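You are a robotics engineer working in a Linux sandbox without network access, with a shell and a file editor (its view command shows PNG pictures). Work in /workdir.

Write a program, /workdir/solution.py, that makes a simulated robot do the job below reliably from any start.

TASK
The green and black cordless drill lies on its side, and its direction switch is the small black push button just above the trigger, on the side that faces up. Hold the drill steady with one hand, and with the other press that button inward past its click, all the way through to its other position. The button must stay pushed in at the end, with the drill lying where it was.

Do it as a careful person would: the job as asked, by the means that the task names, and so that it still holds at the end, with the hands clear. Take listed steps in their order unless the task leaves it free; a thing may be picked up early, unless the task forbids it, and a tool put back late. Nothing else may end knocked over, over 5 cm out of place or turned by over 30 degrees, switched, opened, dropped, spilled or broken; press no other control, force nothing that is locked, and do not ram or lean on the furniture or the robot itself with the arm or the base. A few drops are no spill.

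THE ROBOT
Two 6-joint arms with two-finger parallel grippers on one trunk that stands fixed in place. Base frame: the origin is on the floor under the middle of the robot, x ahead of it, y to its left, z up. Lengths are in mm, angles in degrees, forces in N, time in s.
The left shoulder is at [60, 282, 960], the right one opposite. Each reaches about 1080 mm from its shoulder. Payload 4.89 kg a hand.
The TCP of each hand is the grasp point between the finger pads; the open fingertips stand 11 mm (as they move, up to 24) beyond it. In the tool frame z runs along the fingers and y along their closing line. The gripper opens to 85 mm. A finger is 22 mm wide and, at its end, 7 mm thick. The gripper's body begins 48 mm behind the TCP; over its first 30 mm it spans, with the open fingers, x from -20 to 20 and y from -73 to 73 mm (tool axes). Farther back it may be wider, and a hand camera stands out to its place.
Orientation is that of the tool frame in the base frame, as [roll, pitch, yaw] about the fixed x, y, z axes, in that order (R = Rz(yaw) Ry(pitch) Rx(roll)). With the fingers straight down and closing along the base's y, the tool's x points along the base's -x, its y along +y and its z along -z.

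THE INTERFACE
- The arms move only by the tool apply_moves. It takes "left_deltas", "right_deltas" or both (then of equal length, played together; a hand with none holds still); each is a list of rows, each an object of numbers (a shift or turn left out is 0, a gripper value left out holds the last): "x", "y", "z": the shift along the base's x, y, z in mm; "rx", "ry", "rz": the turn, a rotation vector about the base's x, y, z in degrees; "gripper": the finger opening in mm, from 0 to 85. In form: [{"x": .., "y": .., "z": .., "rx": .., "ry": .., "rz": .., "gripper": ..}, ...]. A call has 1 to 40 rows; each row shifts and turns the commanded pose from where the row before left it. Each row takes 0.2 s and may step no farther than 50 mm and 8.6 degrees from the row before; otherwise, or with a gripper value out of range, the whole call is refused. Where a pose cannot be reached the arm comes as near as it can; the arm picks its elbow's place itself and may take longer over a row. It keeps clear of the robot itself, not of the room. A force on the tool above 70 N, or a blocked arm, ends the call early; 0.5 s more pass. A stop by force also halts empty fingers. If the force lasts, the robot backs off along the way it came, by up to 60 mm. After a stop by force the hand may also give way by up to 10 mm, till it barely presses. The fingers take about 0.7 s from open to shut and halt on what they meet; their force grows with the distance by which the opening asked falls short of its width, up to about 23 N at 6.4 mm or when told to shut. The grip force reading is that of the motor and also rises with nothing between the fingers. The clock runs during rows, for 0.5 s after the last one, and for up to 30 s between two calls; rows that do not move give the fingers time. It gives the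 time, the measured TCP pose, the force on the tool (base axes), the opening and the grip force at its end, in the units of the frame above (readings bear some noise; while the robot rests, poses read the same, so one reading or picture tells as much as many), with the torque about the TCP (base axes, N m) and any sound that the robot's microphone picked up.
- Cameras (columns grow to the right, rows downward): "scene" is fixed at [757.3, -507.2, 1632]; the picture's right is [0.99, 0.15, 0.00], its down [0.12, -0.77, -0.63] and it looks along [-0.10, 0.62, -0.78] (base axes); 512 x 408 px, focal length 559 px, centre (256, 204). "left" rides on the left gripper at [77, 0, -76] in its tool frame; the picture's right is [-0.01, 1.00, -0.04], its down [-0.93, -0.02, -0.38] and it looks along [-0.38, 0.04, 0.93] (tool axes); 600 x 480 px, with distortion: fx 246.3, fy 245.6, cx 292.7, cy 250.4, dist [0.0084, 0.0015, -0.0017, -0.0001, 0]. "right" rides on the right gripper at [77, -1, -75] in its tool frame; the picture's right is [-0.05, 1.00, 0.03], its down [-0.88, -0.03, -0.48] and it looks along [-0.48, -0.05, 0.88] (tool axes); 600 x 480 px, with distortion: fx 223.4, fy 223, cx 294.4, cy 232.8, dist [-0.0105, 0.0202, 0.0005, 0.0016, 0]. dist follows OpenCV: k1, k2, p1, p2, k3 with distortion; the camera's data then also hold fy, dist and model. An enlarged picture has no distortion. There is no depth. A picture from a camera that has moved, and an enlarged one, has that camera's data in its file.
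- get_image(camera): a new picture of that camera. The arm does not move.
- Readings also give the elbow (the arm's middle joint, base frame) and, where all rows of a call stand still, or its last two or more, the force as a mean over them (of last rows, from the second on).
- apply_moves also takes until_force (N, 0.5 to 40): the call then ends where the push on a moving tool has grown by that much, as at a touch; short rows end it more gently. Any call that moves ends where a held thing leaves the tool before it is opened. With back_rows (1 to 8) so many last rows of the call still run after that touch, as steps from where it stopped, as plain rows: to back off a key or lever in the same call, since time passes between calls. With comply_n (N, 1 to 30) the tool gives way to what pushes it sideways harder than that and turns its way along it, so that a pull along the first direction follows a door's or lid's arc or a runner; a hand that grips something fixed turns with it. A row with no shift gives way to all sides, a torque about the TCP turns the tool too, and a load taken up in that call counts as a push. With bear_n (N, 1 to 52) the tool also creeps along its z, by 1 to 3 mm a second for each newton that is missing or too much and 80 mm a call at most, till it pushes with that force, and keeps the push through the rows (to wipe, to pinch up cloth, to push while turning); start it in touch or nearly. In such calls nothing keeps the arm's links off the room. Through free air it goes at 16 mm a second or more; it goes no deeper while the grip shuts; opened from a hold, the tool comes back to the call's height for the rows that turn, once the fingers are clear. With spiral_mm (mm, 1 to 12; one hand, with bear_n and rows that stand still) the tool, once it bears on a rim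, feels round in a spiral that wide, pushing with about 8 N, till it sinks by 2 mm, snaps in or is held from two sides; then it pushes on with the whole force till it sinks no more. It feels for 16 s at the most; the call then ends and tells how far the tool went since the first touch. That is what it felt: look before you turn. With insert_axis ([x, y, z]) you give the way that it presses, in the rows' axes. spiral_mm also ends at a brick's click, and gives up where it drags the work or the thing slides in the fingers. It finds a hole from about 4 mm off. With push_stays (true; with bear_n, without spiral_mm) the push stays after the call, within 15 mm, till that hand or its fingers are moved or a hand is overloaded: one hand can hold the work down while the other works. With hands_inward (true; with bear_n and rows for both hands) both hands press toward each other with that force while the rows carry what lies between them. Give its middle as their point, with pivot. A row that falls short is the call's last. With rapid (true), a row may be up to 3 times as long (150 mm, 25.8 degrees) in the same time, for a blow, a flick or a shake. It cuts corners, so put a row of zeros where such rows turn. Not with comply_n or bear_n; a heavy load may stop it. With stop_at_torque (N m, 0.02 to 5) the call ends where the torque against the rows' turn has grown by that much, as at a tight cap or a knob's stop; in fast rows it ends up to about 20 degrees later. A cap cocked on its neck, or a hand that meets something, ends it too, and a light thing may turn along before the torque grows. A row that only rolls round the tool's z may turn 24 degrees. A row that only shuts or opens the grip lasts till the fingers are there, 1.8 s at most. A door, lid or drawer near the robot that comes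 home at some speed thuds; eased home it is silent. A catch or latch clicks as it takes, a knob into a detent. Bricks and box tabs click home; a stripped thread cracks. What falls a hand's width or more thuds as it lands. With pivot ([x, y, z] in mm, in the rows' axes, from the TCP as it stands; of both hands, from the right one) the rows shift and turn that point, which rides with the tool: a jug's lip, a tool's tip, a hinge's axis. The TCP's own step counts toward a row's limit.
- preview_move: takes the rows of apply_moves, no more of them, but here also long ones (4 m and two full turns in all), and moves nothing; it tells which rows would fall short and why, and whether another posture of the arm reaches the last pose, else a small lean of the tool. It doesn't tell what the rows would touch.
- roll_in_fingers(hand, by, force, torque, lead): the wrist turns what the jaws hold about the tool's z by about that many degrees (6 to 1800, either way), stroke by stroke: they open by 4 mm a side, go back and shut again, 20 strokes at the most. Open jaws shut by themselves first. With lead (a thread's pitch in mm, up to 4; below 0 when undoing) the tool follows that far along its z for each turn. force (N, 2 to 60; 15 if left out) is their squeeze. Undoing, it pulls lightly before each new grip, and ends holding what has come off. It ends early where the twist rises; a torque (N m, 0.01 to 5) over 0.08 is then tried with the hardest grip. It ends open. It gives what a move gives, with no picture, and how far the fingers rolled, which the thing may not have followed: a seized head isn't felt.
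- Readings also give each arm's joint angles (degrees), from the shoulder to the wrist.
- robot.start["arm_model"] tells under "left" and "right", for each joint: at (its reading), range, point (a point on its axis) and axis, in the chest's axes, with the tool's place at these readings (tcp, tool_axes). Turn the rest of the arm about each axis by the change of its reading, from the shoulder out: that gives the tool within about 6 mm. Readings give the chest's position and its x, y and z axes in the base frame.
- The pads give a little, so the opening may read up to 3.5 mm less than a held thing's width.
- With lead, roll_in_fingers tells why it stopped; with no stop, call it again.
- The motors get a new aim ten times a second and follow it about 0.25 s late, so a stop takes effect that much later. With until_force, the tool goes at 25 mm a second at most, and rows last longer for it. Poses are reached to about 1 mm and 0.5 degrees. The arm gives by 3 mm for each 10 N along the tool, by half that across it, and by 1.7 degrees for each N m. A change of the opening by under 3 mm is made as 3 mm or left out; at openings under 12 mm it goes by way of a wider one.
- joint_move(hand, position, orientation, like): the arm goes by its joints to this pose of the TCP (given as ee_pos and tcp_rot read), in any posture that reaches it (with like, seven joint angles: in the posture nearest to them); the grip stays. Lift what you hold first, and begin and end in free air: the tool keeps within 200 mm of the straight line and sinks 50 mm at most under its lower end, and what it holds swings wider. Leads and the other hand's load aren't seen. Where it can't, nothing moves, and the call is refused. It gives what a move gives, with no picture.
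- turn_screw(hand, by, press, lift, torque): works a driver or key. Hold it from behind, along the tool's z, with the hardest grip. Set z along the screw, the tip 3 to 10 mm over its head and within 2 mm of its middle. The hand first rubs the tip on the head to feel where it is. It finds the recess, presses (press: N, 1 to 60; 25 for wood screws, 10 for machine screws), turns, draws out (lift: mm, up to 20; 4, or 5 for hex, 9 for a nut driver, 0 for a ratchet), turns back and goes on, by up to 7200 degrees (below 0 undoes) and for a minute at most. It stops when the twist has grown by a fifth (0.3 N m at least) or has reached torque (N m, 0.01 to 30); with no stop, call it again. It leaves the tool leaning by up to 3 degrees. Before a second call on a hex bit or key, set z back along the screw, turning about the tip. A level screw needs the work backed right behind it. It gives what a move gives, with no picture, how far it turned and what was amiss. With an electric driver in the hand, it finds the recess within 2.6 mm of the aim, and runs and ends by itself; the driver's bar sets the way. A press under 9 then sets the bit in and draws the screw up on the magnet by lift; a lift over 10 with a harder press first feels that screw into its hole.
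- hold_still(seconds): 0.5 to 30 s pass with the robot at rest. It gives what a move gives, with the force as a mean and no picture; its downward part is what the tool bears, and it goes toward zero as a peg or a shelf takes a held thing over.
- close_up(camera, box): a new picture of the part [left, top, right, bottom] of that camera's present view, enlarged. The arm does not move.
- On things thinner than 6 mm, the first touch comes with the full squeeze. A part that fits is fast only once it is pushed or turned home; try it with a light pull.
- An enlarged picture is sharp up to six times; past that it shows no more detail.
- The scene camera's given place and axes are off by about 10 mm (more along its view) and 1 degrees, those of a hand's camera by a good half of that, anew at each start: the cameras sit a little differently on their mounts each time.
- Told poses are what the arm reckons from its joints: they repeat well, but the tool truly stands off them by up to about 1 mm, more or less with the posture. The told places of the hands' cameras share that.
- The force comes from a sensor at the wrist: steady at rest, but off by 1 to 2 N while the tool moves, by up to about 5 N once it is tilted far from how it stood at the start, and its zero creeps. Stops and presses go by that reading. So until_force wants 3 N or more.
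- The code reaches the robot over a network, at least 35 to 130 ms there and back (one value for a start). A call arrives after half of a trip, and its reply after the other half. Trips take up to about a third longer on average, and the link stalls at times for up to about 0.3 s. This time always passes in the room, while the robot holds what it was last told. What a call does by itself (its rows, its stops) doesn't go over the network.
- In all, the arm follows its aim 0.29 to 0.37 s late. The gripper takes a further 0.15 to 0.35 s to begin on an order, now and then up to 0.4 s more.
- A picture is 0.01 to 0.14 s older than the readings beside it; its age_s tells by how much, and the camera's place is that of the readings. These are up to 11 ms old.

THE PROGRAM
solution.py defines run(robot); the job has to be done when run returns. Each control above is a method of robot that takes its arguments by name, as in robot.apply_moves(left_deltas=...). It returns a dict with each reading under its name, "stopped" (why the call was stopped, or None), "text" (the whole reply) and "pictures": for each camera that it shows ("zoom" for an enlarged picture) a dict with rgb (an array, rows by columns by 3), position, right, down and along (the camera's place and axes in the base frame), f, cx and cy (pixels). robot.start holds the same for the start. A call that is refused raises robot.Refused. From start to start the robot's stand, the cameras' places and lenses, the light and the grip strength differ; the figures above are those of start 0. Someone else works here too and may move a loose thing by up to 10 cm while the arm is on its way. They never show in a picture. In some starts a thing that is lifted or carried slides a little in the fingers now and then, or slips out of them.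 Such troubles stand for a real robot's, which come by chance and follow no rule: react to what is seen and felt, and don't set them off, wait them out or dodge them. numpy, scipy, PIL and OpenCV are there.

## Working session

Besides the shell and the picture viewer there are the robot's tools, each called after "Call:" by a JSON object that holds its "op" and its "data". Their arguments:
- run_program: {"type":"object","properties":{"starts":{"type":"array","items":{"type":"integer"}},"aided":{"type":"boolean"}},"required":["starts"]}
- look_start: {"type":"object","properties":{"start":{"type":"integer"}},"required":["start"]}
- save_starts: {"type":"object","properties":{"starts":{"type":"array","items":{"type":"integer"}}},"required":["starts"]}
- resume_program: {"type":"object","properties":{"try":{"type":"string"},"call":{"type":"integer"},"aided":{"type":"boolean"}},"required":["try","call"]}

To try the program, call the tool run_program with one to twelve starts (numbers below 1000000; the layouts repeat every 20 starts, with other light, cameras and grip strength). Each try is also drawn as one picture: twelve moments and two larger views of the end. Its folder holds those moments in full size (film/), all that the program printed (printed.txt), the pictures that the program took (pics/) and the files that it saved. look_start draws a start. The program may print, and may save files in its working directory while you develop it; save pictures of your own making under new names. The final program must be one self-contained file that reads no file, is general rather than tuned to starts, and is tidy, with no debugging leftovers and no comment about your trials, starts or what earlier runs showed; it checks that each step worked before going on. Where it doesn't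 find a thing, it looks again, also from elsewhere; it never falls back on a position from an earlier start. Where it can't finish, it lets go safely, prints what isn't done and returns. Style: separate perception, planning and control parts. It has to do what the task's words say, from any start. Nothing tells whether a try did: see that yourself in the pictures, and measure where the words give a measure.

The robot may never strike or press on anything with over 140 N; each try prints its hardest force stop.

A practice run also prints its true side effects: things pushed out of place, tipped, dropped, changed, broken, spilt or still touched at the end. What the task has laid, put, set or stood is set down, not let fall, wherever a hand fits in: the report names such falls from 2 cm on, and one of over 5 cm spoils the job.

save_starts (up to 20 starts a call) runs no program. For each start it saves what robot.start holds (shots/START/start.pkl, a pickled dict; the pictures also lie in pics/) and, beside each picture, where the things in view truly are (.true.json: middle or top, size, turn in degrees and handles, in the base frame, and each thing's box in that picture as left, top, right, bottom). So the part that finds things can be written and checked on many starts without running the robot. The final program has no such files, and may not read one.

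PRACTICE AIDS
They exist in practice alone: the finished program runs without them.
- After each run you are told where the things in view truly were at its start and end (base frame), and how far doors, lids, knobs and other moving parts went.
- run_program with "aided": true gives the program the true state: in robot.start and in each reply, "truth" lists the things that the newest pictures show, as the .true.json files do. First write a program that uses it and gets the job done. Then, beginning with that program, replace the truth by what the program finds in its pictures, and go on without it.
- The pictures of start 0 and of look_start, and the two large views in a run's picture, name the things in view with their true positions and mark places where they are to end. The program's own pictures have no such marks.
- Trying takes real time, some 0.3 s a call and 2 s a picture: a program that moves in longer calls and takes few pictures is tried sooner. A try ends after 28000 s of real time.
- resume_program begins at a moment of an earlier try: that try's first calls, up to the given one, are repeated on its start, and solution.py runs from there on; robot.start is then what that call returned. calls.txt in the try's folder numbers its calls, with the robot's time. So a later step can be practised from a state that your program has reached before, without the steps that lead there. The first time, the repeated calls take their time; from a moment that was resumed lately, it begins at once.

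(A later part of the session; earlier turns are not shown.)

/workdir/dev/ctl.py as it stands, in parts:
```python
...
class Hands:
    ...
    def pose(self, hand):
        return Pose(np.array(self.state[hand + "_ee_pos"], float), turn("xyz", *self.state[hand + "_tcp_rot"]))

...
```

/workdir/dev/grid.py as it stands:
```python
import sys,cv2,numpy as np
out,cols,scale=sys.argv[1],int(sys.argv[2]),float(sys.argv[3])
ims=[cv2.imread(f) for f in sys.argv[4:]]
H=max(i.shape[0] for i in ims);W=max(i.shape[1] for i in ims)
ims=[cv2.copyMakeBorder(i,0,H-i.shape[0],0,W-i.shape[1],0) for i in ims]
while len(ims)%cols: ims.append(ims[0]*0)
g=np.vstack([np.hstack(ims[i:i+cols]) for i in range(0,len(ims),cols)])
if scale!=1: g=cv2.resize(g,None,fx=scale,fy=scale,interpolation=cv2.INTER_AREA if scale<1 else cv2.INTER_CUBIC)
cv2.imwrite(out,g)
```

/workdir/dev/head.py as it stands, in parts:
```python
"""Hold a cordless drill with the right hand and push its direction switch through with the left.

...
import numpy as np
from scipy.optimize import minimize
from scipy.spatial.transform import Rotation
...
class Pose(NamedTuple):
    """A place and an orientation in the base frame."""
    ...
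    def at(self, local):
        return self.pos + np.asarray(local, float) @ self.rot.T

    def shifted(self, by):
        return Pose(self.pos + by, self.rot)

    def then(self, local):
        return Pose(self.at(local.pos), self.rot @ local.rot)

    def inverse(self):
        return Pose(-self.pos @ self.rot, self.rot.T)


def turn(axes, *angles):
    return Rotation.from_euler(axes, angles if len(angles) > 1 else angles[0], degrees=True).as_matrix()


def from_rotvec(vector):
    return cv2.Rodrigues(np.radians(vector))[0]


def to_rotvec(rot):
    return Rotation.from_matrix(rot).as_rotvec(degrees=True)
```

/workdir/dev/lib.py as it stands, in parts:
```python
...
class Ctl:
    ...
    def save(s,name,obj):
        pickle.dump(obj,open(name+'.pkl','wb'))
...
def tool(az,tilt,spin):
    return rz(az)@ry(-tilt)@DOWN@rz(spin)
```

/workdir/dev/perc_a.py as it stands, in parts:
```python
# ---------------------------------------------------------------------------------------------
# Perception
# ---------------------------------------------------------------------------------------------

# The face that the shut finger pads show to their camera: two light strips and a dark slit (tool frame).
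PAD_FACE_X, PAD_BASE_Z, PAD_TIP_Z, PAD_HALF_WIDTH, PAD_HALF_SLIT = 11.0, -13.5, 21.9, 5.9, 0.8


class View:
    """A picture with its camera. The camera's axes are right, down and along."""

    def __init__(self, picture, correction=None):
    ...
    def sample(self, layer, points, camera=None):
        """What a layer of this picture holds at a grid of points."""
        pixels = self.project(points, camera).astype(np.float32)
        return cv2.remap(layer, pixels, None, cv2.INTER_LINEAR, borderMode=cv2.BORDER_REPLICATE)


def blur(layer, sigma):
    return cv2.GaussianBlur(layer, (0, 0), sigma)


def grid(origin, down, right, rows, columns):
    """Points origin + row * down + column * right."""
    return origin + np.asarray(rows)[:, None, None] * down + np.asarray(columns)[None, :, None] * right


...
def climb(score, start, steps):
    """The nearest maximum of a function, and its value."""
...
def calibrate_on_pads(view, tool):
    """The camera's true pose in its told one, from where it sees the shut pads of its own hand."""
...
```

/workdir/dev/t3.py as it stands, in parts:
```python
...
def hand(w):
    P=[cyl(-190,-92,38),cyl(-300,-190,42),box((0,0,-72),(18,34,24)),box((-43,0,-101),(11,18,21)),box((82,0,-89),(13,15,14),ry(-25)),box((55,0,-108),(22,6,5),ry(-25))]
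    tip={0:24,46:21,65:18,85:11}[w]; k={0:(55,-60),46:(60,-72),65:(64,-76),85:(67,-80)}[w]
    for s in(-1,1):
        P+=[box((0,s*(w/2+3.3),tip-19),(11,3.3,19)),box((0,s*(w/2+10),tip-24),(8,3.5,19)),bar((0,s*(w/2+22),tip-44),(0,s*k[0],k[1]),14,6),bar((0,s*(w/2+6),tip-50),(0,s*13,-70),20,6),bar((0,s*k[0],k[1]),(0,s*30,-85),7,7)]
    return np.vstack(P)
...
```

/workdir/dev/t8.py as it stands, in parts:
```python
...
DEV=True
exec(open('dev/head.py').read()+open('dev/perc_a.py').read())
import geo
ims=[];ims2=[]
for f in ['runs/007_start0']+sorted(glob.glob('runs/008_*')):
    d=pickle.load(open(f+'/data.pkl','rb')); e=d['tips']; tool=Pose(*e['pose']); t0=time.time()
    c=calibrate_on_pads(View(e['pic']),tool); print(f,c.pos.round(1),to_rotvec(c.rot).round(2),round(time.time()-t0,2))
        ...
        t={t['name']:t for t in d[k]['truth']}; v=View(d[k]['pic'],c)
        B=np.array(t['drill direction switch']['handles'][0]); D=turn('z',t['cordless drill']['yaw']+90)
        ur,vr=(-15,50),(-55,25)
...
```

```bash
cd /workdir; python3 dev/t8.py; ls runs; ls runs/008_start3 runs/008_start3/pics; python3 dev/grid.py dev/b.png 3 1 runs/008_start3/pics/*.png
```

```text
pad 0.97 [ 0.67 -0.08 -0.2   0.03]
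runs/007_start0 [ 8.5 -4.9 -2.4] [0.   0.   0.03] 0.24
pad 0.96 [-1.05 -0.12 -0.14  0.64]
runs/008_start13 [6.3 3.2 3. ] [-0.   -0.    0.64] 0.23
pad 0.96 [ 1.05  0.04 -0.17 -0.67]
runs/008_start17 [  2.5   1.9 -10. ] [ 0.   -0.   -0.67] 0.24
pad 0.94 [-1.41 -0.09 -0.19  0.04]
runs/008_start18 [-1.3 -0.5 -1.9] [ 0.   -0.    0.04] 0.24
pad 0.94 [ 2.11 -0.14 -0.11  0.48]
runs/008_start3 [  2.3  -2.9 -17.9] [0.   0.   0.48] 0.23
002_start0
003_start0
004_start0
005_start0
006_start1
006_start2
006_start3
007_start0
008_start13
008_start17
008_start18
008_start3
runs/008_start3:
calls.txt
data.pkl
film
film.png
pics
printed.txt
solution.py

runs/008_start3/pics:
000_left.json
000_left.png
000_right.json
000_right.png
000_scene.json
000_scene.png
002_left.json
002_left.png
003_zoom.json
003_zoom.png
005_zoom.json
005_zoom.png
007_zoom.json
007_zoom.png
009_zoom.json
009_zoom.png
013_zoom.json
013_zoom.png
018_zoom.json
018_zoom.png
048_zoom.json
048_zoom.png
```

View /workdir/dev/a.png

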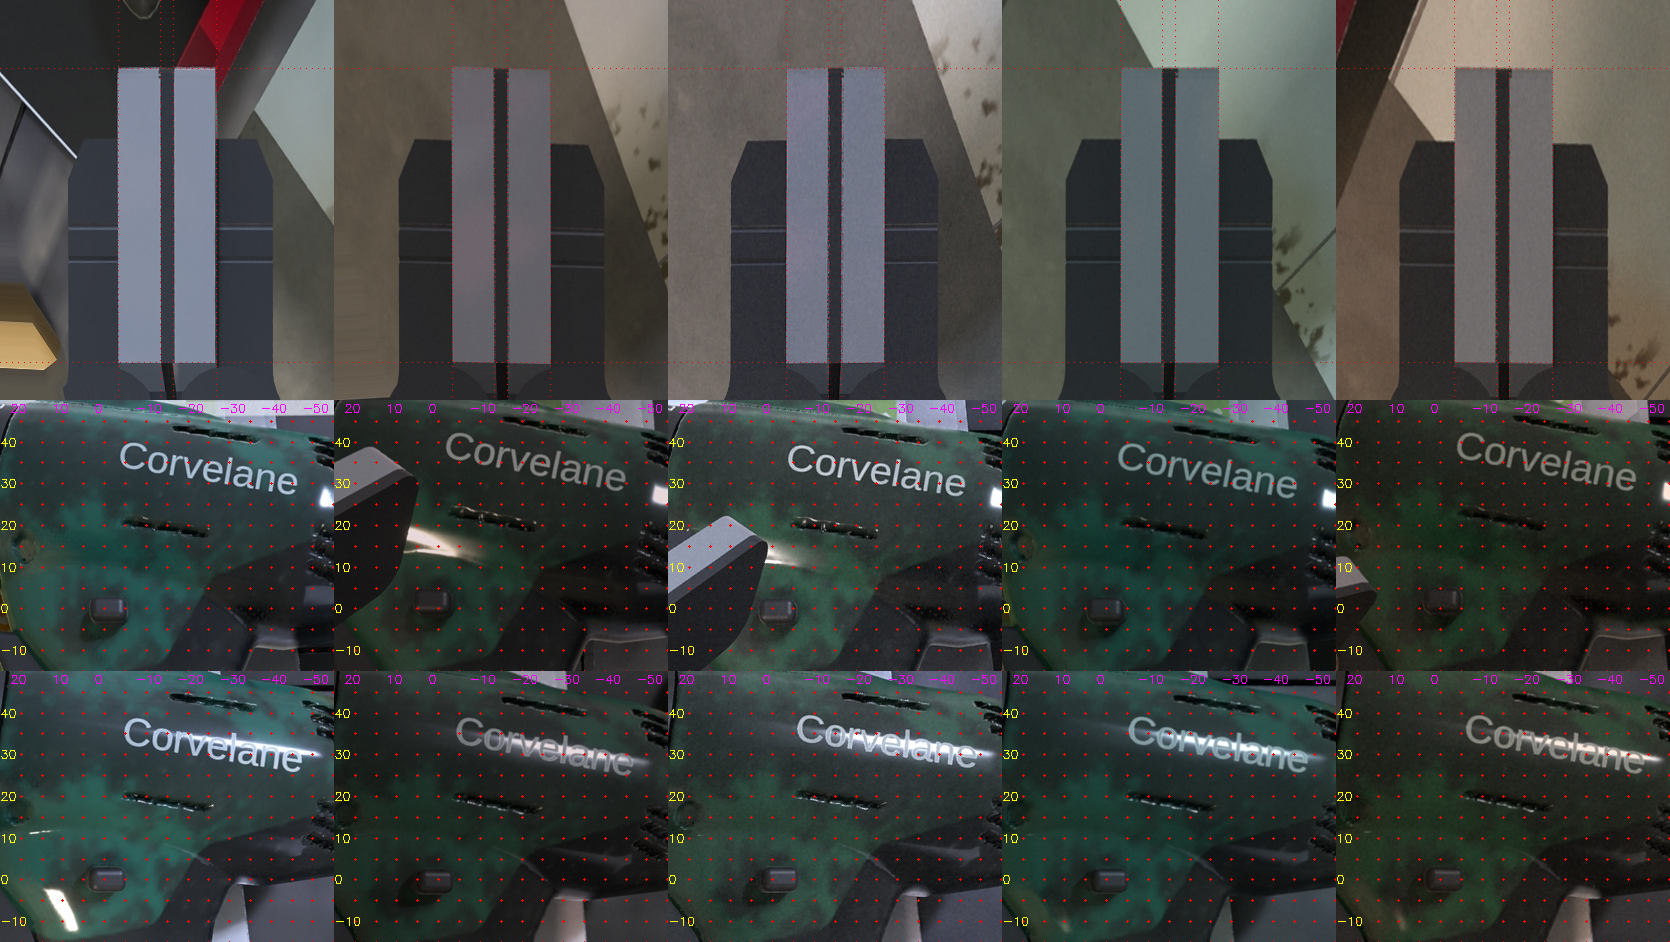

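View /workdir/dev/b.png

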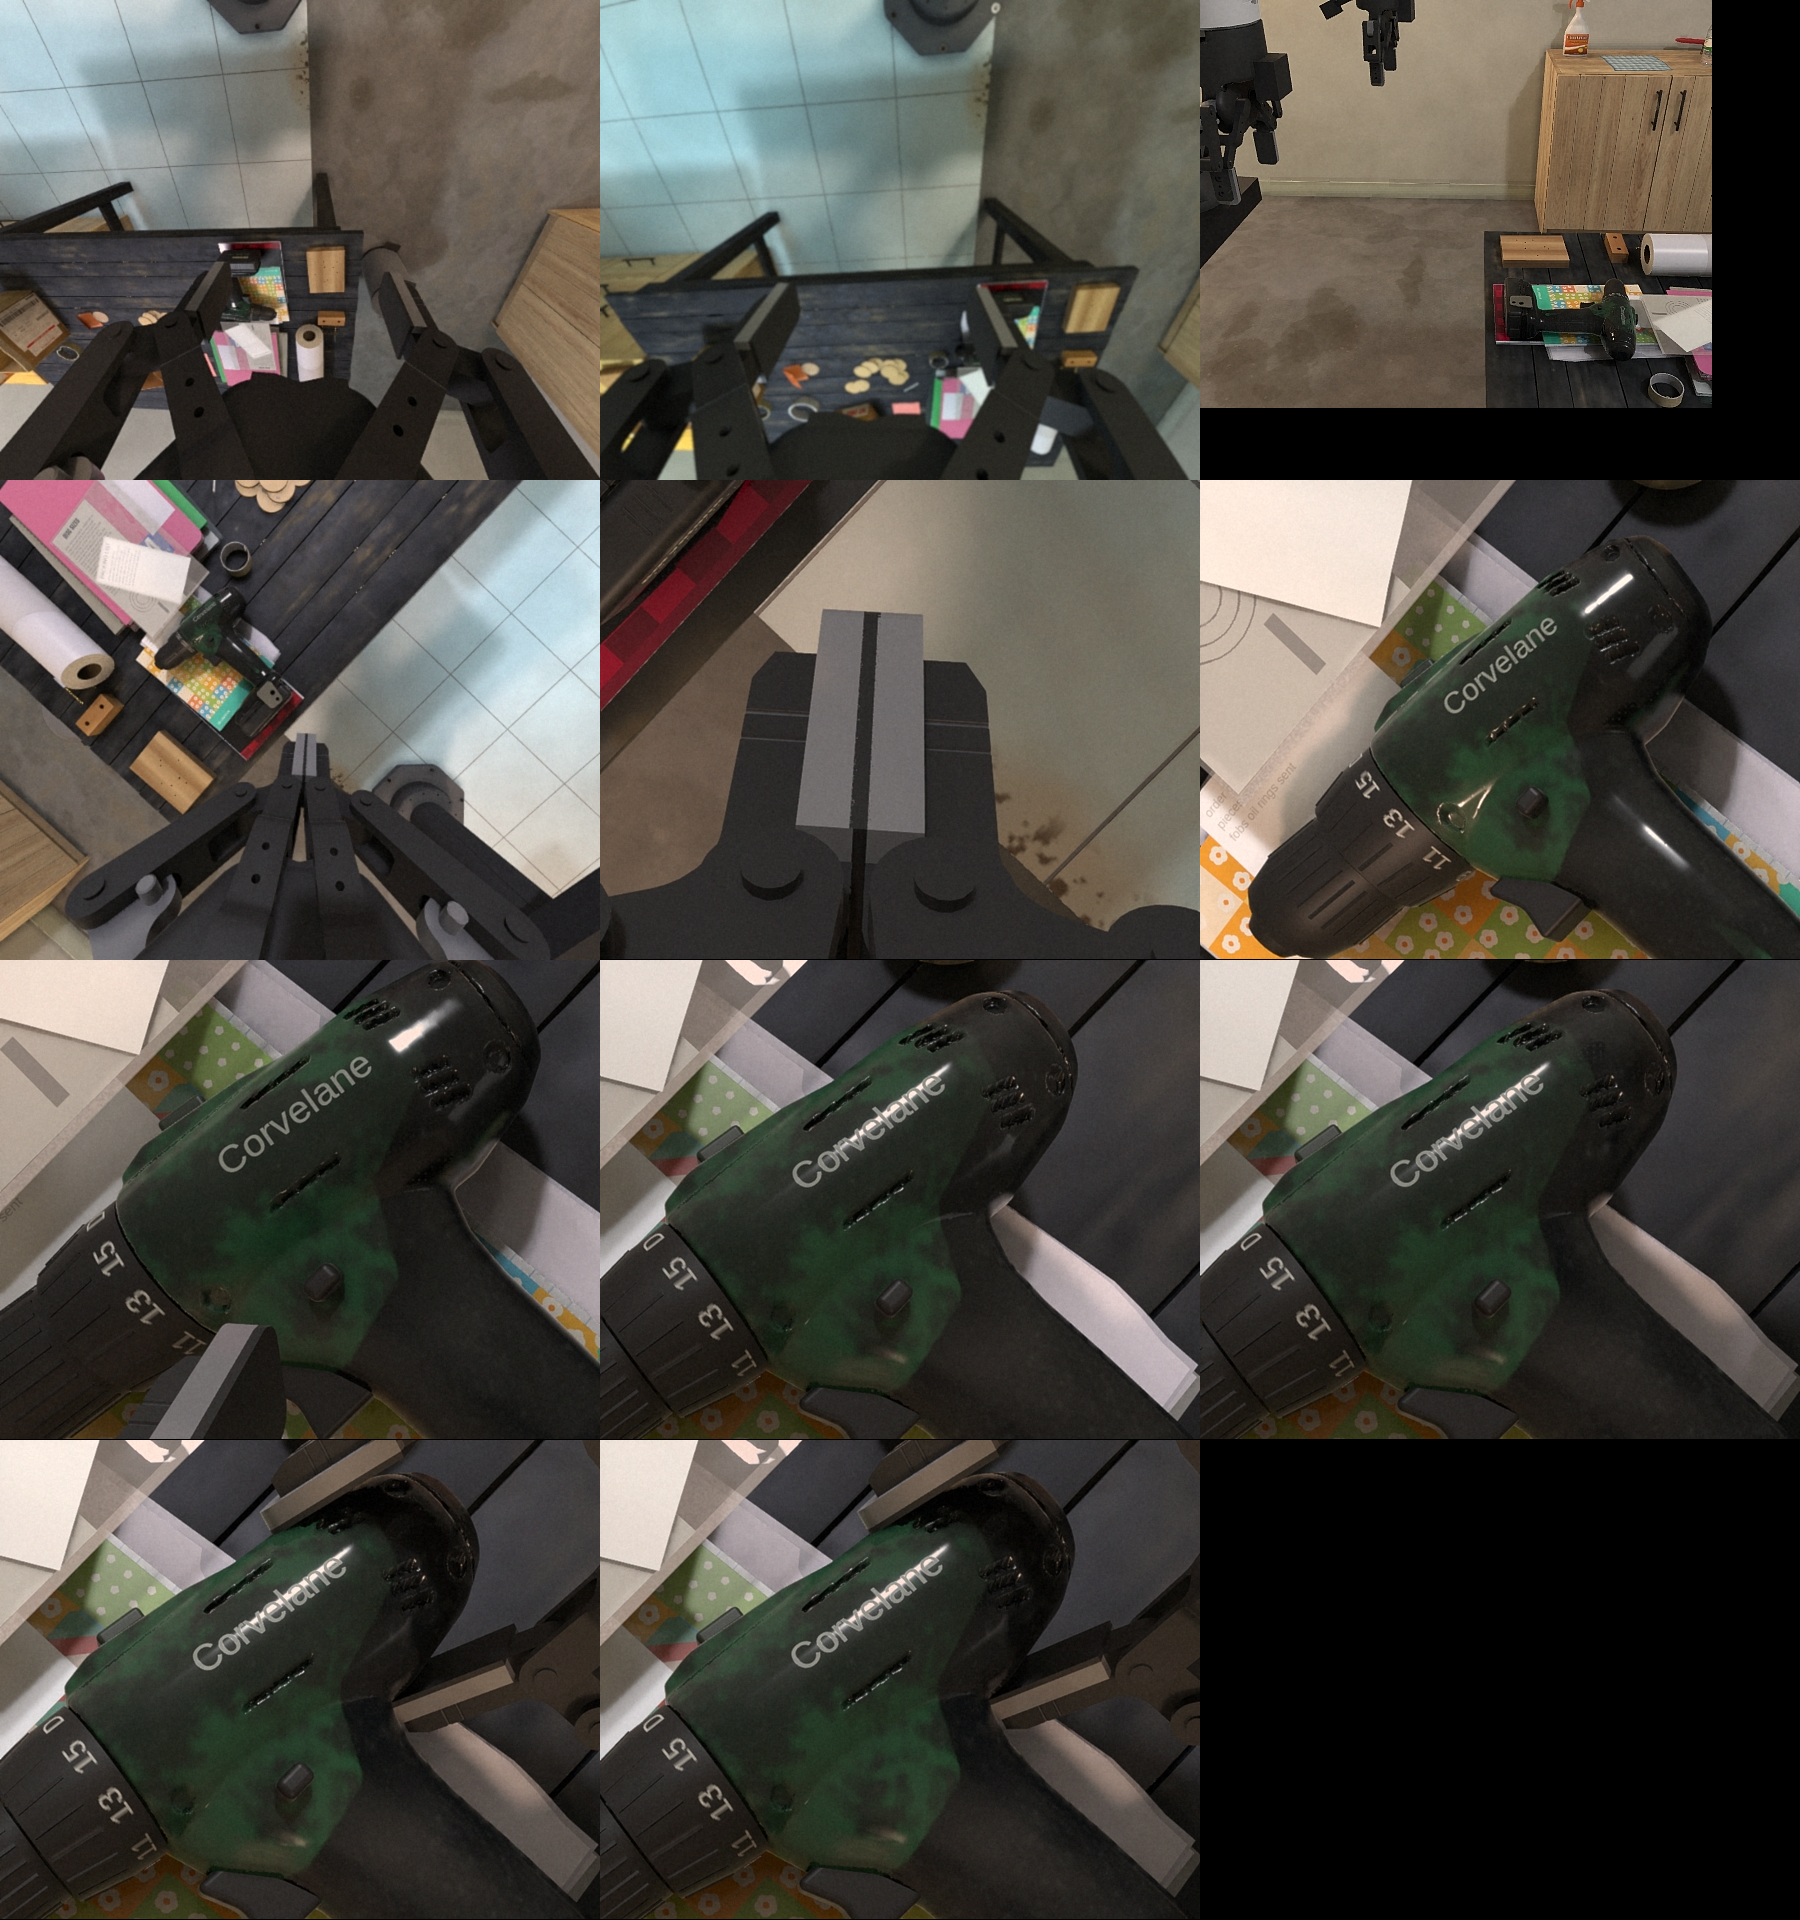

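```bash
cd /workdir; cat > dev/t9.py <<'E'
import pickle,sys,glob,time; sys.path.insert(0,'dev')
DEV=False
exec(open('dev/head.py').read()+open('dev/perc_a.py').read())
sets=[]
for f in ['runs/007_start0']+sorted(glob.glob('runs/008_*')):
    d=pickle.load(open(f+'/data.pkl','rb')); e=d['tips']; c=calibrate_on_pads(View(e['pic']),Pose(*e['pose']))
    t={t['name']:t for t in d['view0']['truth']}
    T=Pose(np.array(t['drill direction switch']['handles'][0]),turn('z',t['cordless drill']['yaw']+90))
    sets.append((f,d,c,T))
res=0.1
def patch(v,T,x,rows=np.arange(-7,7,res),cols=np.arange(-26,26,res)):
    L=T.then(Pose(np.array([x[0],x[1],x[2]]),turn('z',x[3])))
    return v.sample(v.shade,grid(L.pos,-L.rot[:,0],-L.rot[:,1],rows,cols))
def hp(a): return a-cv2.GaussianBlur(a,(0,1),25)
def ncc(a,b): return float(np.corrcoef(a.ravel(),b.ravel())[0,1])
f,d,c,T=sets[0]; x0=np.array([33,-25,4,-9.5]); ref=patch(View(d['view0']['pic'],c),T,x0)
ims=[];acc=[]
for f,d,c,T in sets:
    vs=[View(d[k]['pic'],c) for k in ('view0','view1')]
    best=None
    for du in (-2,0,2):
      for dv in (-2,0,2):
        r=climb(lambda x:sum(ncc(blur(hp(patch(v,T,x)),3),blur(hp(ref),3)) for v in vs),x0+[du,dv,0,0],[1,1,2,1])
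        if best is None or r[1]>best[1]: best=r
    x,s=best; print(f,x.round(2),round(s/2,3))
    ps=[patch(v,T,x) for v in vs]; ps=[(p-np.median(p))/(np.percentile(p,97)-np.median(p)) for p in ps]; acc.append(ps[0])
    ims.append(np.hstack(ps))
m=np.mean(acc,0); np.save('dev/letters.npy',m); ims.append(np.hstack([m,m>0.6]))
cv2.imwrite('dev/a.png',(np.vstack(ims)*200+20).clip(0,255).astype(np.uint8))
E
python3 dev/t9.py
```

```text
runs/007_start0 [ 33.18 -24.97   3.57  -9.59] 0.908
runs/008_start13 [ 33.21 -24.13   7.25 -11.12] 0.492
runs/008_start17 [ 32.64 -25.31   4.72  -9.97] 0.626
runs/008_start18 [ 32.4  -24.6    5.35 -10.37] 0.783
runs/008_start3 [ 34.38 -25.83   5.44 -11.02] 0.49
```

View /workdir/dev/a.png

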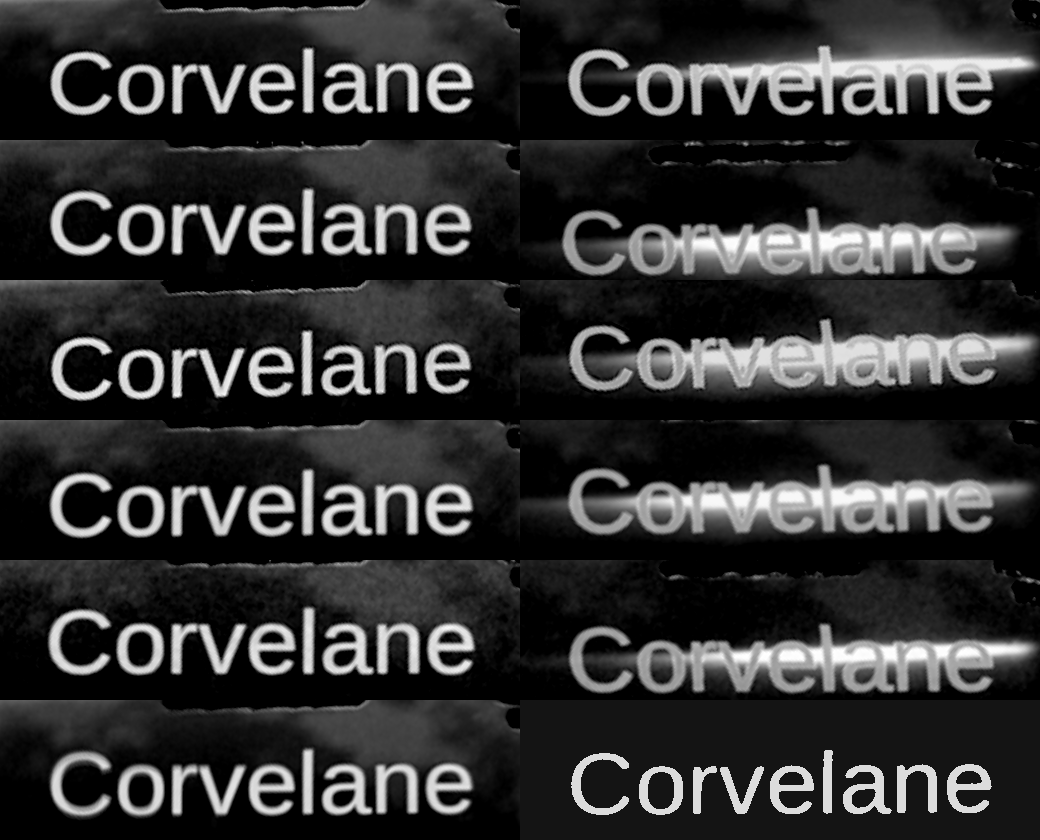

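```bash
cd /workdir; cat > dev/t10.py <<'E'
import pickle,sys,glob,time; sys.path.insert(0,'dev')
DEV=False
exec(open('dev/head.py').read()+open('dev/perc_a.py').read())
sets=[]
for f in ['runs/007_start0']+sorted(glob.glob('runs/008_*')):
    d=pickle.load(open(f+'/data.pkl','rb')); e=d['tips']; c=calibrate_on_pads(View(e['pic']),Pose(*e['pose']))
    t={t['name']:t for t in d['view0']['truth']}
    T=Pose(np.array(t['drill direction switch']['handles'][0]),turn('z',t['cordless drill']['yaw']+90))
    sets.append((f,d,c,T))
res=0.1
def patch(v,T,x,rows=np.arange(-4,4,res)+res/2,cols=np.arange(-22,22,res)+res/2):
    L=T.then(Pose(np.array([x[0],x[1],x[2]]),turn('z',x[3])))
    return v.sample(v.shade,grid(L.pos,-L.rot[:,0],-L.rot[:,1],rows,cols))
def ncc(a,b): return float(np.corrcoef(a.ravel(),b.ravel())[0,1])
f,d,c,T=sets[0]; x0=np.array([31.9,-25.3,4,-9.8]); ref=patch(View(d['view0']['pic'],c),T,x0)
acc=[]
for f,d,c,T in sets:
    v=View(d['view0']['pic'],c)
    x,s=max((climb(lambda x:ncc(blur(patch(v,T,x),2),blur(ref,2)),x0+[du,dv,0,0],[1,1,2,1]) for du in(-2,0,2) for dv in (-2,0,2)),key=lambda r:r[1])
    print(f,x.round(2),round(s,3)); p=np.exp(patch(v,T,x)); acc.append((p-np.median(p))/(np.percentile(p,95)-np.median(p)))
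m=np.mean(acc,0).clip(0,1); b=cv2.resize((m>0.45).astype(np.float32),(88,16),interpolation=cv2.INTER_AREA)
art='\n'.join(''.join('.+#'[int(round(2*q))] for q in r) for r in b); print(art); open('dev/art.txt','w').write(art)
E
python3 dev/t10.py
```

```text
runs/007_start0 [ 31.9 -25.3   4.   -9.8] 1.0
runs/008_start13 [ 32.16 -24.36   7.   -11.63] 0.992
runs/008_start17 [ 31.62 -25.48   3.92  -9.44] 0.993
runs/008_start18 [ 31.03 -24.85   5.62 -10.55] 0.995
runs/008_start3 [ 32.5  -26.2    7.34 -11.59] 0.994
........................................................................................
....................................................+...................................
......++++.........................................+#+..................................
...+#######+.......................................+#+..................................
..+##+....+##......................................+#+....+++.....++..+++......++++.....
..##.......++....+###+...+#+##+#+.....##..+#####...+#+...######...##+#####...+######....
.+#+...........+##+++##..+##++.##....+#+.+##..+##..+#+..##...+#+..###...##...##...+#+...
.+#+...........##....+#+.+##...+#+...##..##....+#+.+#+........##..##....+#+.+#.....##...
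.##............#+.....#+.+#+....##...#+..##+++++#+.+#+...+++####..##....+#+.#########...
.+#............#+.....#+.+#+....+#..+#...########+.+#+..###+++##..##....+#+.##+++++++...
.+#+...........#+.....#+.+#.....+#+.##...##........+#+.+#+....##..##....+#+.+#..........
..##.......+#..#+....+#+.+#......##+#+...##........+#+.+#+...+##..+#....+#+.+#+....++...
..+##.....+#+..##....##..+#......+###....+#+...+#+.+#+.+#+..+###..+#....+#+..##+..+#+...
...###+++##+....##++##+..+#.......##+.....######+..+#+..#####.+##.+#....+#+...#####+....
....++###+.......+##++....+.......++.......++++.....+....+++...++.......................
........................................................................................
```

```bash
cd /workdir; python3 - <<'E'
import pickle,numpy as np
d=pickle.load(open('runs/008_start3/data.pkl','rb'))
for k in ('over','tips','overzoom','view0'):
    print(k,{a:(np.round(b,4) if a!='rgb' and a!='model' else getattr(b,'shape',b)) for a,b in d[k]['pic'].items()}, d[k]['pose'][0])
E
cat runs/008_start3/printed.txt; cat runs/008_start13/printed.txt; cat runs/007_start0/printed.txt | tail -3; cat runs/008_start1[78]/printed.txt | grep /
```

```text
over {'position': array([ 790.4,   39.4, 1179.1]), 'right': array([-0.6741, -0.7361, -0.0605]), 'down': array([-0.7384,  0.6699,  0.0774]), 'along': array([-0.0165,  0.0968, -0.9952]), 'f': np.float64(228.6), 'cx': np.float64(296.5), 'cy': np.float64(235.1), 'fy': np.float64(228.9), 'dist': array([-0.011 ,  0.0053,  0.0005, -0.0013,  0.    ]), 'model': 'radial', 'age_s': np.float64(0.03), 'rgb': (480, 600, 3)} [ 763.3   64.3 1073.9]
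tips {'position': array([ 790.4,   39.4, 1179.1]), 'right': array([-0.6742, -0.7361, -0.0606]), 'down': array([-0.7383,  0.67  ,  0.0774]), 'along': array([-0.0164,  0.0969, -0.9952]), 'f': np.float64(1188.7), 'cx': np.float64(221.1), 'cy': np.float64(36.8), 'age_s': np.float64(0.022), 'rgb': (479, 600, 3)} [ 763.3   64.3 1073.9]
overzoom {'position': array([ 790.4,   39.4, 1179.1]), 'right': array([-0.6742, -0.736 , -0.0607]), 'down': array([-0.7383,  0.67  ,  0.0774]), 'along': array([-0.0164,  0.0969, -0.9952]), 'f': np.float64(1144.6), 'cx': np.float64(761.7), 'cy': np.float64(704.2), 'age_s': np.float64(0.028), 'rgb': (479, 600, 3)} [ 763.3   64.3 1073.9]
view0 {'position': array([ 921.9,   54.3, 1017.4]), 'right': array([-0.6703, -0.7405, -0.0493]), 'down': array([-0.7347,  0.6715, -0.0971]), 'along': array([ 0.105 , -0.0289, -0.9941]), 'f': np.float64(824.5), 'cx': np.float64(514.9), 'cy': np.float64(268.8), 'age_s': np.float64(0.045), 'rgb': (479, 600, 3)} [907.8  65.9 907.6]
(-50, 35) 25
moved [-1. -0.  0.]
grip 53.9 36.0 [-0.7 -1.5  2.9] [0.09, -0.02, 0.04]
shift [-1.  0.  0.]
2.9/0.0 1.9/-0.2 1.0/-0.4 0.4/-0.4 -0.5/0.3 -0.7/3.1 -0.7/3.1 -0.8/4.3 -1.0/6.3 -6.0/-0.2c -6.3/0.8 -6.4/3.1 -6.5/5.2 -6.5/5.0 -6.9/6.6 -7.0/8.1 -7.0/9.5 -7.0/10.8
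(-35, 50) 20
moved [-0. -1.  0.]
grip 53.6 21.6 [ 0.3 -0.3  0.2] [0.29, -0.07, 0.04]
shift [-2.  0.  0.]
3.5/0.5 2.6/0.1 1.9/0.5 1.0/0.8 0.0/0.9 -0.1/3.1 -0.2/4.5 -0.3/5.7 -0.4/7.2 -0.3/8.5 -6.0/2.2c -6.0/3.8 -6.0/3.9 -6.1/5.3 -6.1/6.6 -6.2/7.8 -6.3/9.1 -6.4/10.5
left 55.0 err [0.5 0.9 0. ] [ 0.  -0.2 -0.4] q [ 55.5 150.6] gap 46 F [ 0.8 -0.3 -1. ]
left 56.6 err [ 0.7 -0.7 -0.4] [-0.1  0.1  0.1] q [ 59.4 147.3] gap 81 F [ 0.7 -1.4 -0.3]
right 60.8 err [-1.  -0.5  0.5] [ 0.1 -0.1 -0. ] q [ 56.9 -76.3] gap 107 F [-0.5  0.  -0.9]
3.7/-0.2 2.5/-0.4 1.8/-0.5 0.8/0.2 -0.3/-0.1 -1.2/0.2 -1.3/2.5 -4.2/0.3c -4.5/0.0 -4.6/1.9 -7.0/0.1c -6.9/0.1 -7.4/2.4 -7.4/3.7 -7.6/4.9 -7.7/6.6 -7.8/7.8 -7.9/9.1 -7.9/9.2 -7.9/12.1
3.5/0.4 2.5/0.8 1.4/0.3 0.4/0.2 -0.1/1.4 -0.2/2.8 -0.2/4.3 -0.4/5.7 -0.5/7.0 -3.8/3.5c -3.8/4.1 -6.1/2.7c -6.1/4.2 -6.2/5.7 -6.3/7.3 -6.4/9.0 -6.4/10.4
```

```bash
cd /workdir; python3 - <<'E'
art=open('dev/art.txt').read().split('\n')
src='''# ---------------------------------------------------------------------------------------------
# Perception
# ---------------------------------------------------------------------------------------------

# The face that the shut finger pads show to their camera: two light strips and a dark slit (tool frame).
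PAD_FACE_X, PAD_BASE_Z, PAD_TIP_Z, PAD_HALF_WIDTH, PAD_HALF_SLIT = 11.0, -13.5, 21.9, 5.9, 0.8
PAD_ROOT = np.array([PAD_FACE_X, 0.0, PAD_BASE_Z])

# The white lettering on the motor housing, in cells of half a millimetre, and its place on the drill.
LETTERING = np.array([[".+#".index(cell) for cell in row] for row in """
'''+'\n'.join(art)+'''
""".split()], np.float32)
LETTER_CELL = 0.5
LETTERING_PLACE = Pose(np.array([31.9, -25.3, 4.0]), turn("z", -9.8))
LETTERING_MATCH = 0.5


def told_camera(picture):
    return Pose(np.array(picture["position"], float),
                np.column_stack([picture["right"], picture["down"], picture["along"]]))


def to_pixels(lens, camera, points):
    """Columns and rows at which a camera sees these points."""
    local = (points - camera.pos) @ camera.rot
    depth = np.maximum(local[..., 2], 1.0)
    x, y = np.clip(local[..., 0] / depth, -3, 3), np.clip(local[..., 1] / depth, -3, 3)
    if "dist" in lens:
        k1, k2, p1, p2, k3 = lens["dist"]
        r2 = np.minimum(x * x + y * y, 4)
        gain = 1 + r2 * (k1 + r2 * (k2 + r2 * k3))
        x, y = (x * gain + 2 * p1 * x * y + p2 * (r2 + 2 * x * x),
                y * gain + 2 * p2 * x * y + p1 * (r2 + 2 * y * y))
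    return np.stack([lens["cx"] + lens["f"] * x, lens["cy"] + lens.get("fy", lens["f"]) * y], axis=-1)


class View(NamedTuple):
    """A picture from a hand's camera, with the hand's pose and the camera's pose on the hand."""
    picture: dict
    tool: Pose
    mount: Pose

    @property
    def camera(self):
        return self.tool.then(self.mount)

    def colours(self):
        return np.asarray(self.picture["rgb"], np.float32)

    def shade(self):
        return np.log(self.colours().mean(axis=2) + 12)

    def sample(self, layer, points):
        """What a layer of this picture holds at a grid of points."""
        pixels = to_pixels(self.picture, self.camera, points).astype(np.float32)
        return cv2.remap(layer, pixels, None, cv2.INTER_LINEAR, borderMode=cv2.BORDER_REPLICATE)


def blur(layer, sigma):
    return cv2.GaussianBlur(layer, (0, 0), sigma)


def grid(origin, down, right, rows, columns):
    """Points origin + row * down + column * right."""
    return origin + np.asarray(rows)[:, None, None] * down + np.asarray(columns)[None, :, None] * right


def map_points(pose, shape, cell):
    """A grid in a pose's plane, centred on it, with its x upward and its y to the left."""
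    rows, columns = ((np.arange(count) - (count - 1) / 2) * cell for count in shape)
    return grid(pose.pos, -pose.rot[:, 0], -pose.rot[:, 1], rows, columns)


def best_match(image, template):
    """Correlation, row and column of the best place for a template."""
    _, score, _, (column, row) = cv2.minMaxLoc(cv2.matchTemplate(image, template, cv2.TM_CCOEFF_NORMED))
    return score, row, column


def climb(score, start, steps):
    """The nearest maximum of a function, and its value."""
    start = np.asarray(start, float)
    simplex = np.vstack([start, start + np.diag(steps)])
    result = minimize(lambda x: -score(x), start, method="Nelder-Mead",
                      options={"initial_simplex": simplex, "xatol": 0.02, "fatol": 1e-4})
    return result.x, -result.fun


def pivoted(pose, point, rotvec):
    rot = from_rotvec(rotvec)
    return Pose(point + rot @ (pose.pos - point), rot @ pose.rot)


def edge_points(edges, gap, count=24):
    """Points on either side of each edge (start, end, normal), as two grids."""
    lines = np.array([np.linspace(start, end, count) for start, end, _ in edges])
    normals = gap * np.array([normal for _, _, normal in edges], float)[:, None]
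    return lines + normals, lines - normals


def mount_from_pads(view):
    """The camera's true pose on the hand, from where it sees that hand's shut pads; or None."""
    x, base, tip, half, slit = PAD_FACE_X, PAD_BASE_Z, PAD_TIP_Z, PAD_HALF_WIDTH, PAD_HALF_SLIT
    shade, cell = view.shade(), 0.2

    def seen(layer, points, mount):
        return view._replace(mount=mount).sample(layer, view.tool.at(points))

    along, across = np.arange(base - 2, base + 24, cell), np.arange(-9, 9, cell)
    template = np.outer(along > base, (np.abs(across) < half) & (np.abs(across) > slit)).astype(np.float32)
    rows, columns = np.arange(-45, 50, cell), np.arange(-30, 30, cell)
    face = grid([x, 0, 0], np.eye(3)[2], np.eye(3)[1], rows, columns)
    fits = []
    for nearer in np.arange(-0.3, 0.3, 0.015):
        mount = view.mount.shifted(nearer * (PAD_ROOT - view.mount.pos))
        score, row, column = best_match(seen(shade, face, mount), template)
        fits.append((score, mount.shifted([0, across[0] - columns[column], along[0] - rows[row]])))
    score, rough = max(fits, key=lambda fit: fit[0])
    if score < 0.6:
        return None

    edges = [((x, 0.5 - half, z), (x, half - 0.5, z), (0, 0, 1)) for z in (base, tip)]
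    for side in (-1, 1):
        edges += [((x, side * half, base + 1), (x, side * half, base + 24), (0, 1, 0)),
                  ((x, side * slit, base + 1), (x, side * slit, tip - 3), (0, 1, 0))]

    def adjusted(fit):
        shift = fit[0] * (PAD_ROOT - rough.pos) / 100 + [0, fit[1], fit[2]]
        return pivoted(rough.shifted(shift), PAD_ROOT, fit[3] * rough.rot[:, 2])

    def sharpness(fit):
        one, other = (seen(layer, side, adjusted(fit)) for side in sides)
        return np.sqrt(np.abs(one - other).mean(axis=1)).sum()

    fit = np.zeros(4)
    for sigma, gap in ((3.0, 0.5), (1.2, 0.2)):
        layer, sides = blur(shade, sigma), edge_points(edges, gap)
        fit, _ = max((climb(sharpness, fit + [nearer, 0, 0, 0], [0.7, 0.2, 0.2, 0.4])
                      for nearer in (-sigma, 0, sigma)), key=lambda result: result[1])
    if DEV: print('pad', round(score, 2), fit.round(2))
    return adjusted(fit)


def without_glare(patch):
    """Takes out of a map of the lettering the gleam that runs along the motor."""
    return blur(patch - cv2.GaussianBlur(patch, (0, 1), 4), 0.7)


def find_lettering(view, guess, reach, turns=(-6, -3, 0, 3, 6), lifts=(0,)):
    """The drill's pose by its lettering, within reach of a guess and at one of these lifts; or None."""
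    pixel = np.linalg.norm(guess.pos - view.camera.pos) / view.picture["f"]
    shade, template = blur(view.shade(), max(0.5, 0.2 / pixel)), without_glare(LETTERING)
    shape, margin = np.array(template.shape), int(reach / LETTER_CELL)
    centre = guess.then(LETTERING_PLACE)
    sight = (centre.pos - view.camera.pos) / (centre.pos - view.camera.pos)[2]

    def match(pose, margin):
        patch = view.sample(shade, map_points(pose, shape + 2 * margin, LETTER_CELL))
        score, row, column = best_match(without_glare(patch), template)
        return score, pose.shifted(pose.rot @ [margin - row, margin - column, 0] * LETTER_CELL)

    _, rough = max((match(Pose(centre.pos + lift * sight, turn("z", angle) @ centre.rot), margin)
                    for lift in lifts for angle in turns), key=lambda fit: fit[0])

    def adjusted(fit):
        return rough.then(Pose(np.array([fit[0], fit[1], 0]), turn("z", fit[2])))

    fit, score = climb(lambda fit: match(adjusted(fit), 0)[0], np.zeros(3), [0.3, 0.3, 1])
    if DEV: print('   letters', round(score, 2))
    return adjusted(fit).then(LETTERING_PLACE.inverse()) if score > LETTERING_MATCH else None


def triangulate(views, drills):
    """The drill's pose from two sightings, and the camera's mount rolled about the pads to make them meet."""
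    sights = [view.camera.inverse().at(drill.at(LETTERING_PLACE.pos)) for view, drill in zip(views, drills)]

    def mount(roll):
        return pivoted(views[0].mount, PAD_ROOT, [0.0, 0.0, roll])

    def misses(fit):
        seen = [view.tool.then(mount(fit[3])).inverse().at(fit[:3]) for view in views]
        return np.concatenate([np.cross(point, sight / np.linalg.norm(sight)) for point, sight in zip(seen, sights)])

    fit = least_squares(misses, np.r_[drills[0].at(LETTERING_PLACE.pos), 0]).x
    return Pose(fit[:3] - drills[0].rot @ LETTERING_PLACE.pos, drills[0].rot), mount(fit[3])


'''
open('dev/perc.py','w').write(src)
E
sed -i 's/from scipy.optimize import minimize/from scipy.optimize import least_squares, minimize/' dev/head.py
cat > dev/t11.py <<'E'
import pickle,sys,glob,time; sys.path.insert(0,'dev')
DEV=True
exec(open('dev/head.py').read()+open('dev/perc.py').read())
import geo
def err(d,T): e=T.inverse().then(d); return np.r_[e.pos,to_rotvec(e.rot)[2]].round(1)
ims=[]
for f in ['runs/007_start0']+sorted(glob.glob('runs/008_*')):
    d=pickle.load(open(f+'/data.pkl','rb')); e=d['tips']; told=Pose(*e['pose']).inverse().then(told_camera(e['pic']))
    V=lambda k,m: View(d[k]['pic'],told_camera(d[k]['pic']).then(told.inverse()),m)
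    m=mount_from_pads(V('tips',told))
    t={t['name']:t for t in d['view0']['truth']}
    T=Pose(np.array(t['drill direction switch']['handles'][0]),turn('z',t['cordless drill']['yaw']+90))
    t0=time.time(); g=find_lettering(V('overzoom',m),T.shifted([15,-10,0]),45,np.arange(-60,61,5),np.arange(-60,61,15)); print(f,'over',err(g,T),round(time.time()-t0,1),T.pos)
    for it in range(2):
        vs=[V(k,m) for k in('view0','view1')]; ds=[find_lettering(v,g,10,lifts=(-12,-6,0,6,12) if it==0 else (0,)) for v in vs]
        g,m=triangulate(vs,ds); print('  ',err(ds[0],T),err(ds[1],T),'->',err(g,T),(told.inverse().then(m)).pos.round(1),to_rotvec(told.inverse().then(m).rot).round(2))
    col=[]
    for k in ('view0','view1','held','after'):
        v=V(k,m); gg=find_lettering(v,g,10); c=v.sample(v.colours(),map_points(gg,(120,120),0.2))
        gr=blur((2*c[...,1]-c[...,0]-c[...,2])/(c.sum(2)+20),1.5); gr=(gr-gr.min())/(gr.max()-gr.min())*255
        c=(c*2).clip(0,255); c[60,::5]=c[::5,60]=(255,0,0)
        col+= [c,np.dstack([gr]*3)]
    ims.append(np.hstack(col))
cv2.imwrite('dev/a.png',cv2.resize(np.vstack(ims).astype(np.uint8)[:,:,::-1],None,fx=1.6,fy=1.6))
E
python3 dev/t11.py | tr '\n' '~' | sed 's/~   letters/ L/g' | tr '~' '\n'
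```

```text
pad 0.97 [ 0.71 -0.06 -0.06  0.03] L 0.97
runs/007_start0 over [ 1.5 -1.1  0.  -0. ] 0.5 [923.  33. 834.] L 0.98 L 0.86
   [-0.1  0.   0.  -0. ] [ 0.1  0.4  0.  -0.2] -> [ 0.1  0.1 -0.4 -0. ] [ 8.4 -4.9 -2.4] [ 0.    0.03 -0.05] L 0.97 L 0.85
   [ 0.1  0.  -0.4  0.1] [ 0.2  0.2 -0.4 -0.2] -> [ 0.1  0.  -0.4  0.1] [ 8.4 -4.9 -2.4] [ 0.    0.03 -0.05] L 0.97 L 0.85 L 0.84 L 0.84
pad 0.96 [ 0.53 -0.04 -0.13  0.66] L 0.94
runs/008_start13 over [-0.4 -2.9  0.  -2.3] 0.6 [ 970. -139.  833.] L 0.89 L 0.59
   [-0.3  1.7  6.  -1.9] [ 0.1  2.1  0.  -2. ] -> [ 0.1  1.9  1.9 -1.9] [4.7 3.  2.9] [ 0.04  0.56 -0.71] L 0.97 L 0.59
   [-0.6  1.1  1.9 -0.5] [-0.5  1.2  1.9 -0.7] -> [-0.6  1.1  2.  -0.5] [4.7 3.  2.9] [ 0.04  0.56 -0.7 ] L 0.97 L 0.59 L 0.61 L 0.59
pad 0.96 [ 1.12  0.03 -0.18 -0.66] L 0.93
runs/008_start17 over [ 2.8 -1.1  0.   0.7] 0.5 [ 964. -144.  838.] L 0.98 L 0.64
   [-0.5 -0.4  0.   0.3] [ 0.4 -0.8  0.   0.2] -> [ 0.1 -0.4  0.2  0.3] [  3.4   1.9 -10. ] [ 0.   -0.29 -0.04] L 0.97 L 0.66
   [ 0.4 -0.   0.2 -0.3] [ 0.4 -0.   0.2 -0.4] -> [ 0.3 -0.   0.3 -0.3] [  3.4   1.9 -10. ] [ 0.   -0.3  -0.02] L 0.97 L 0.66 L 0.65 L 0.66
pad 0.94 [ 1.49 -0.1  -0.03 -0.03] L 0.96
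runs/008_start18 over [-0.4  0.8  0.  -0.6] 0.5 [974.  -4. 829.] L 0.94 L 0.62
   [ 0.1  0.9  0.  -0.7] [ 0.3  0.3  0.  -0.8] -> [-0.2  0.7  1.2 -0.7] [-1.  -0.5 -1.9] [-0.01 -0.11  0.25] L 0.97 L 0.66
   [-0.1  0.9  1.2 -1. ] [-0.   1.   1.2 -1.2] -> [-0.1  0.9  1.3 -1. ] [-1.  -0.5 -1.9] [-0.01 -0.11  0.24] L 0.97 L 0.66 L 0.67 L 0.64
pad 0.94 [ 2.12 -0.13 -0.14  0.46] L 0.93
runs/008_start3 over [ 3.2 -1.3  0.  -1.9] 0.5 [961.  88. 842.] L 0.92 L 0.65
   [ 0.3 -0.   6.  -1.8] [-0.4  2.3  6.  -2. ] -> [ 0.9  0.9  2.5 -1.8] [  0.9  -2.9 -17.9] [-0.07  0.51 -0.44] L 0.97 L 0.7
   [ 0.5  0.3  2.5 -0.7] [ 0.6  0.7  2.5 -1.2] -> [ 0.5  0.4  2.4 -0.7] [  0.8  -2.9 -17.9] [-0.08  0.53 -0.48] L 0.97 L 0.7 L 0.72 L 0.7
```

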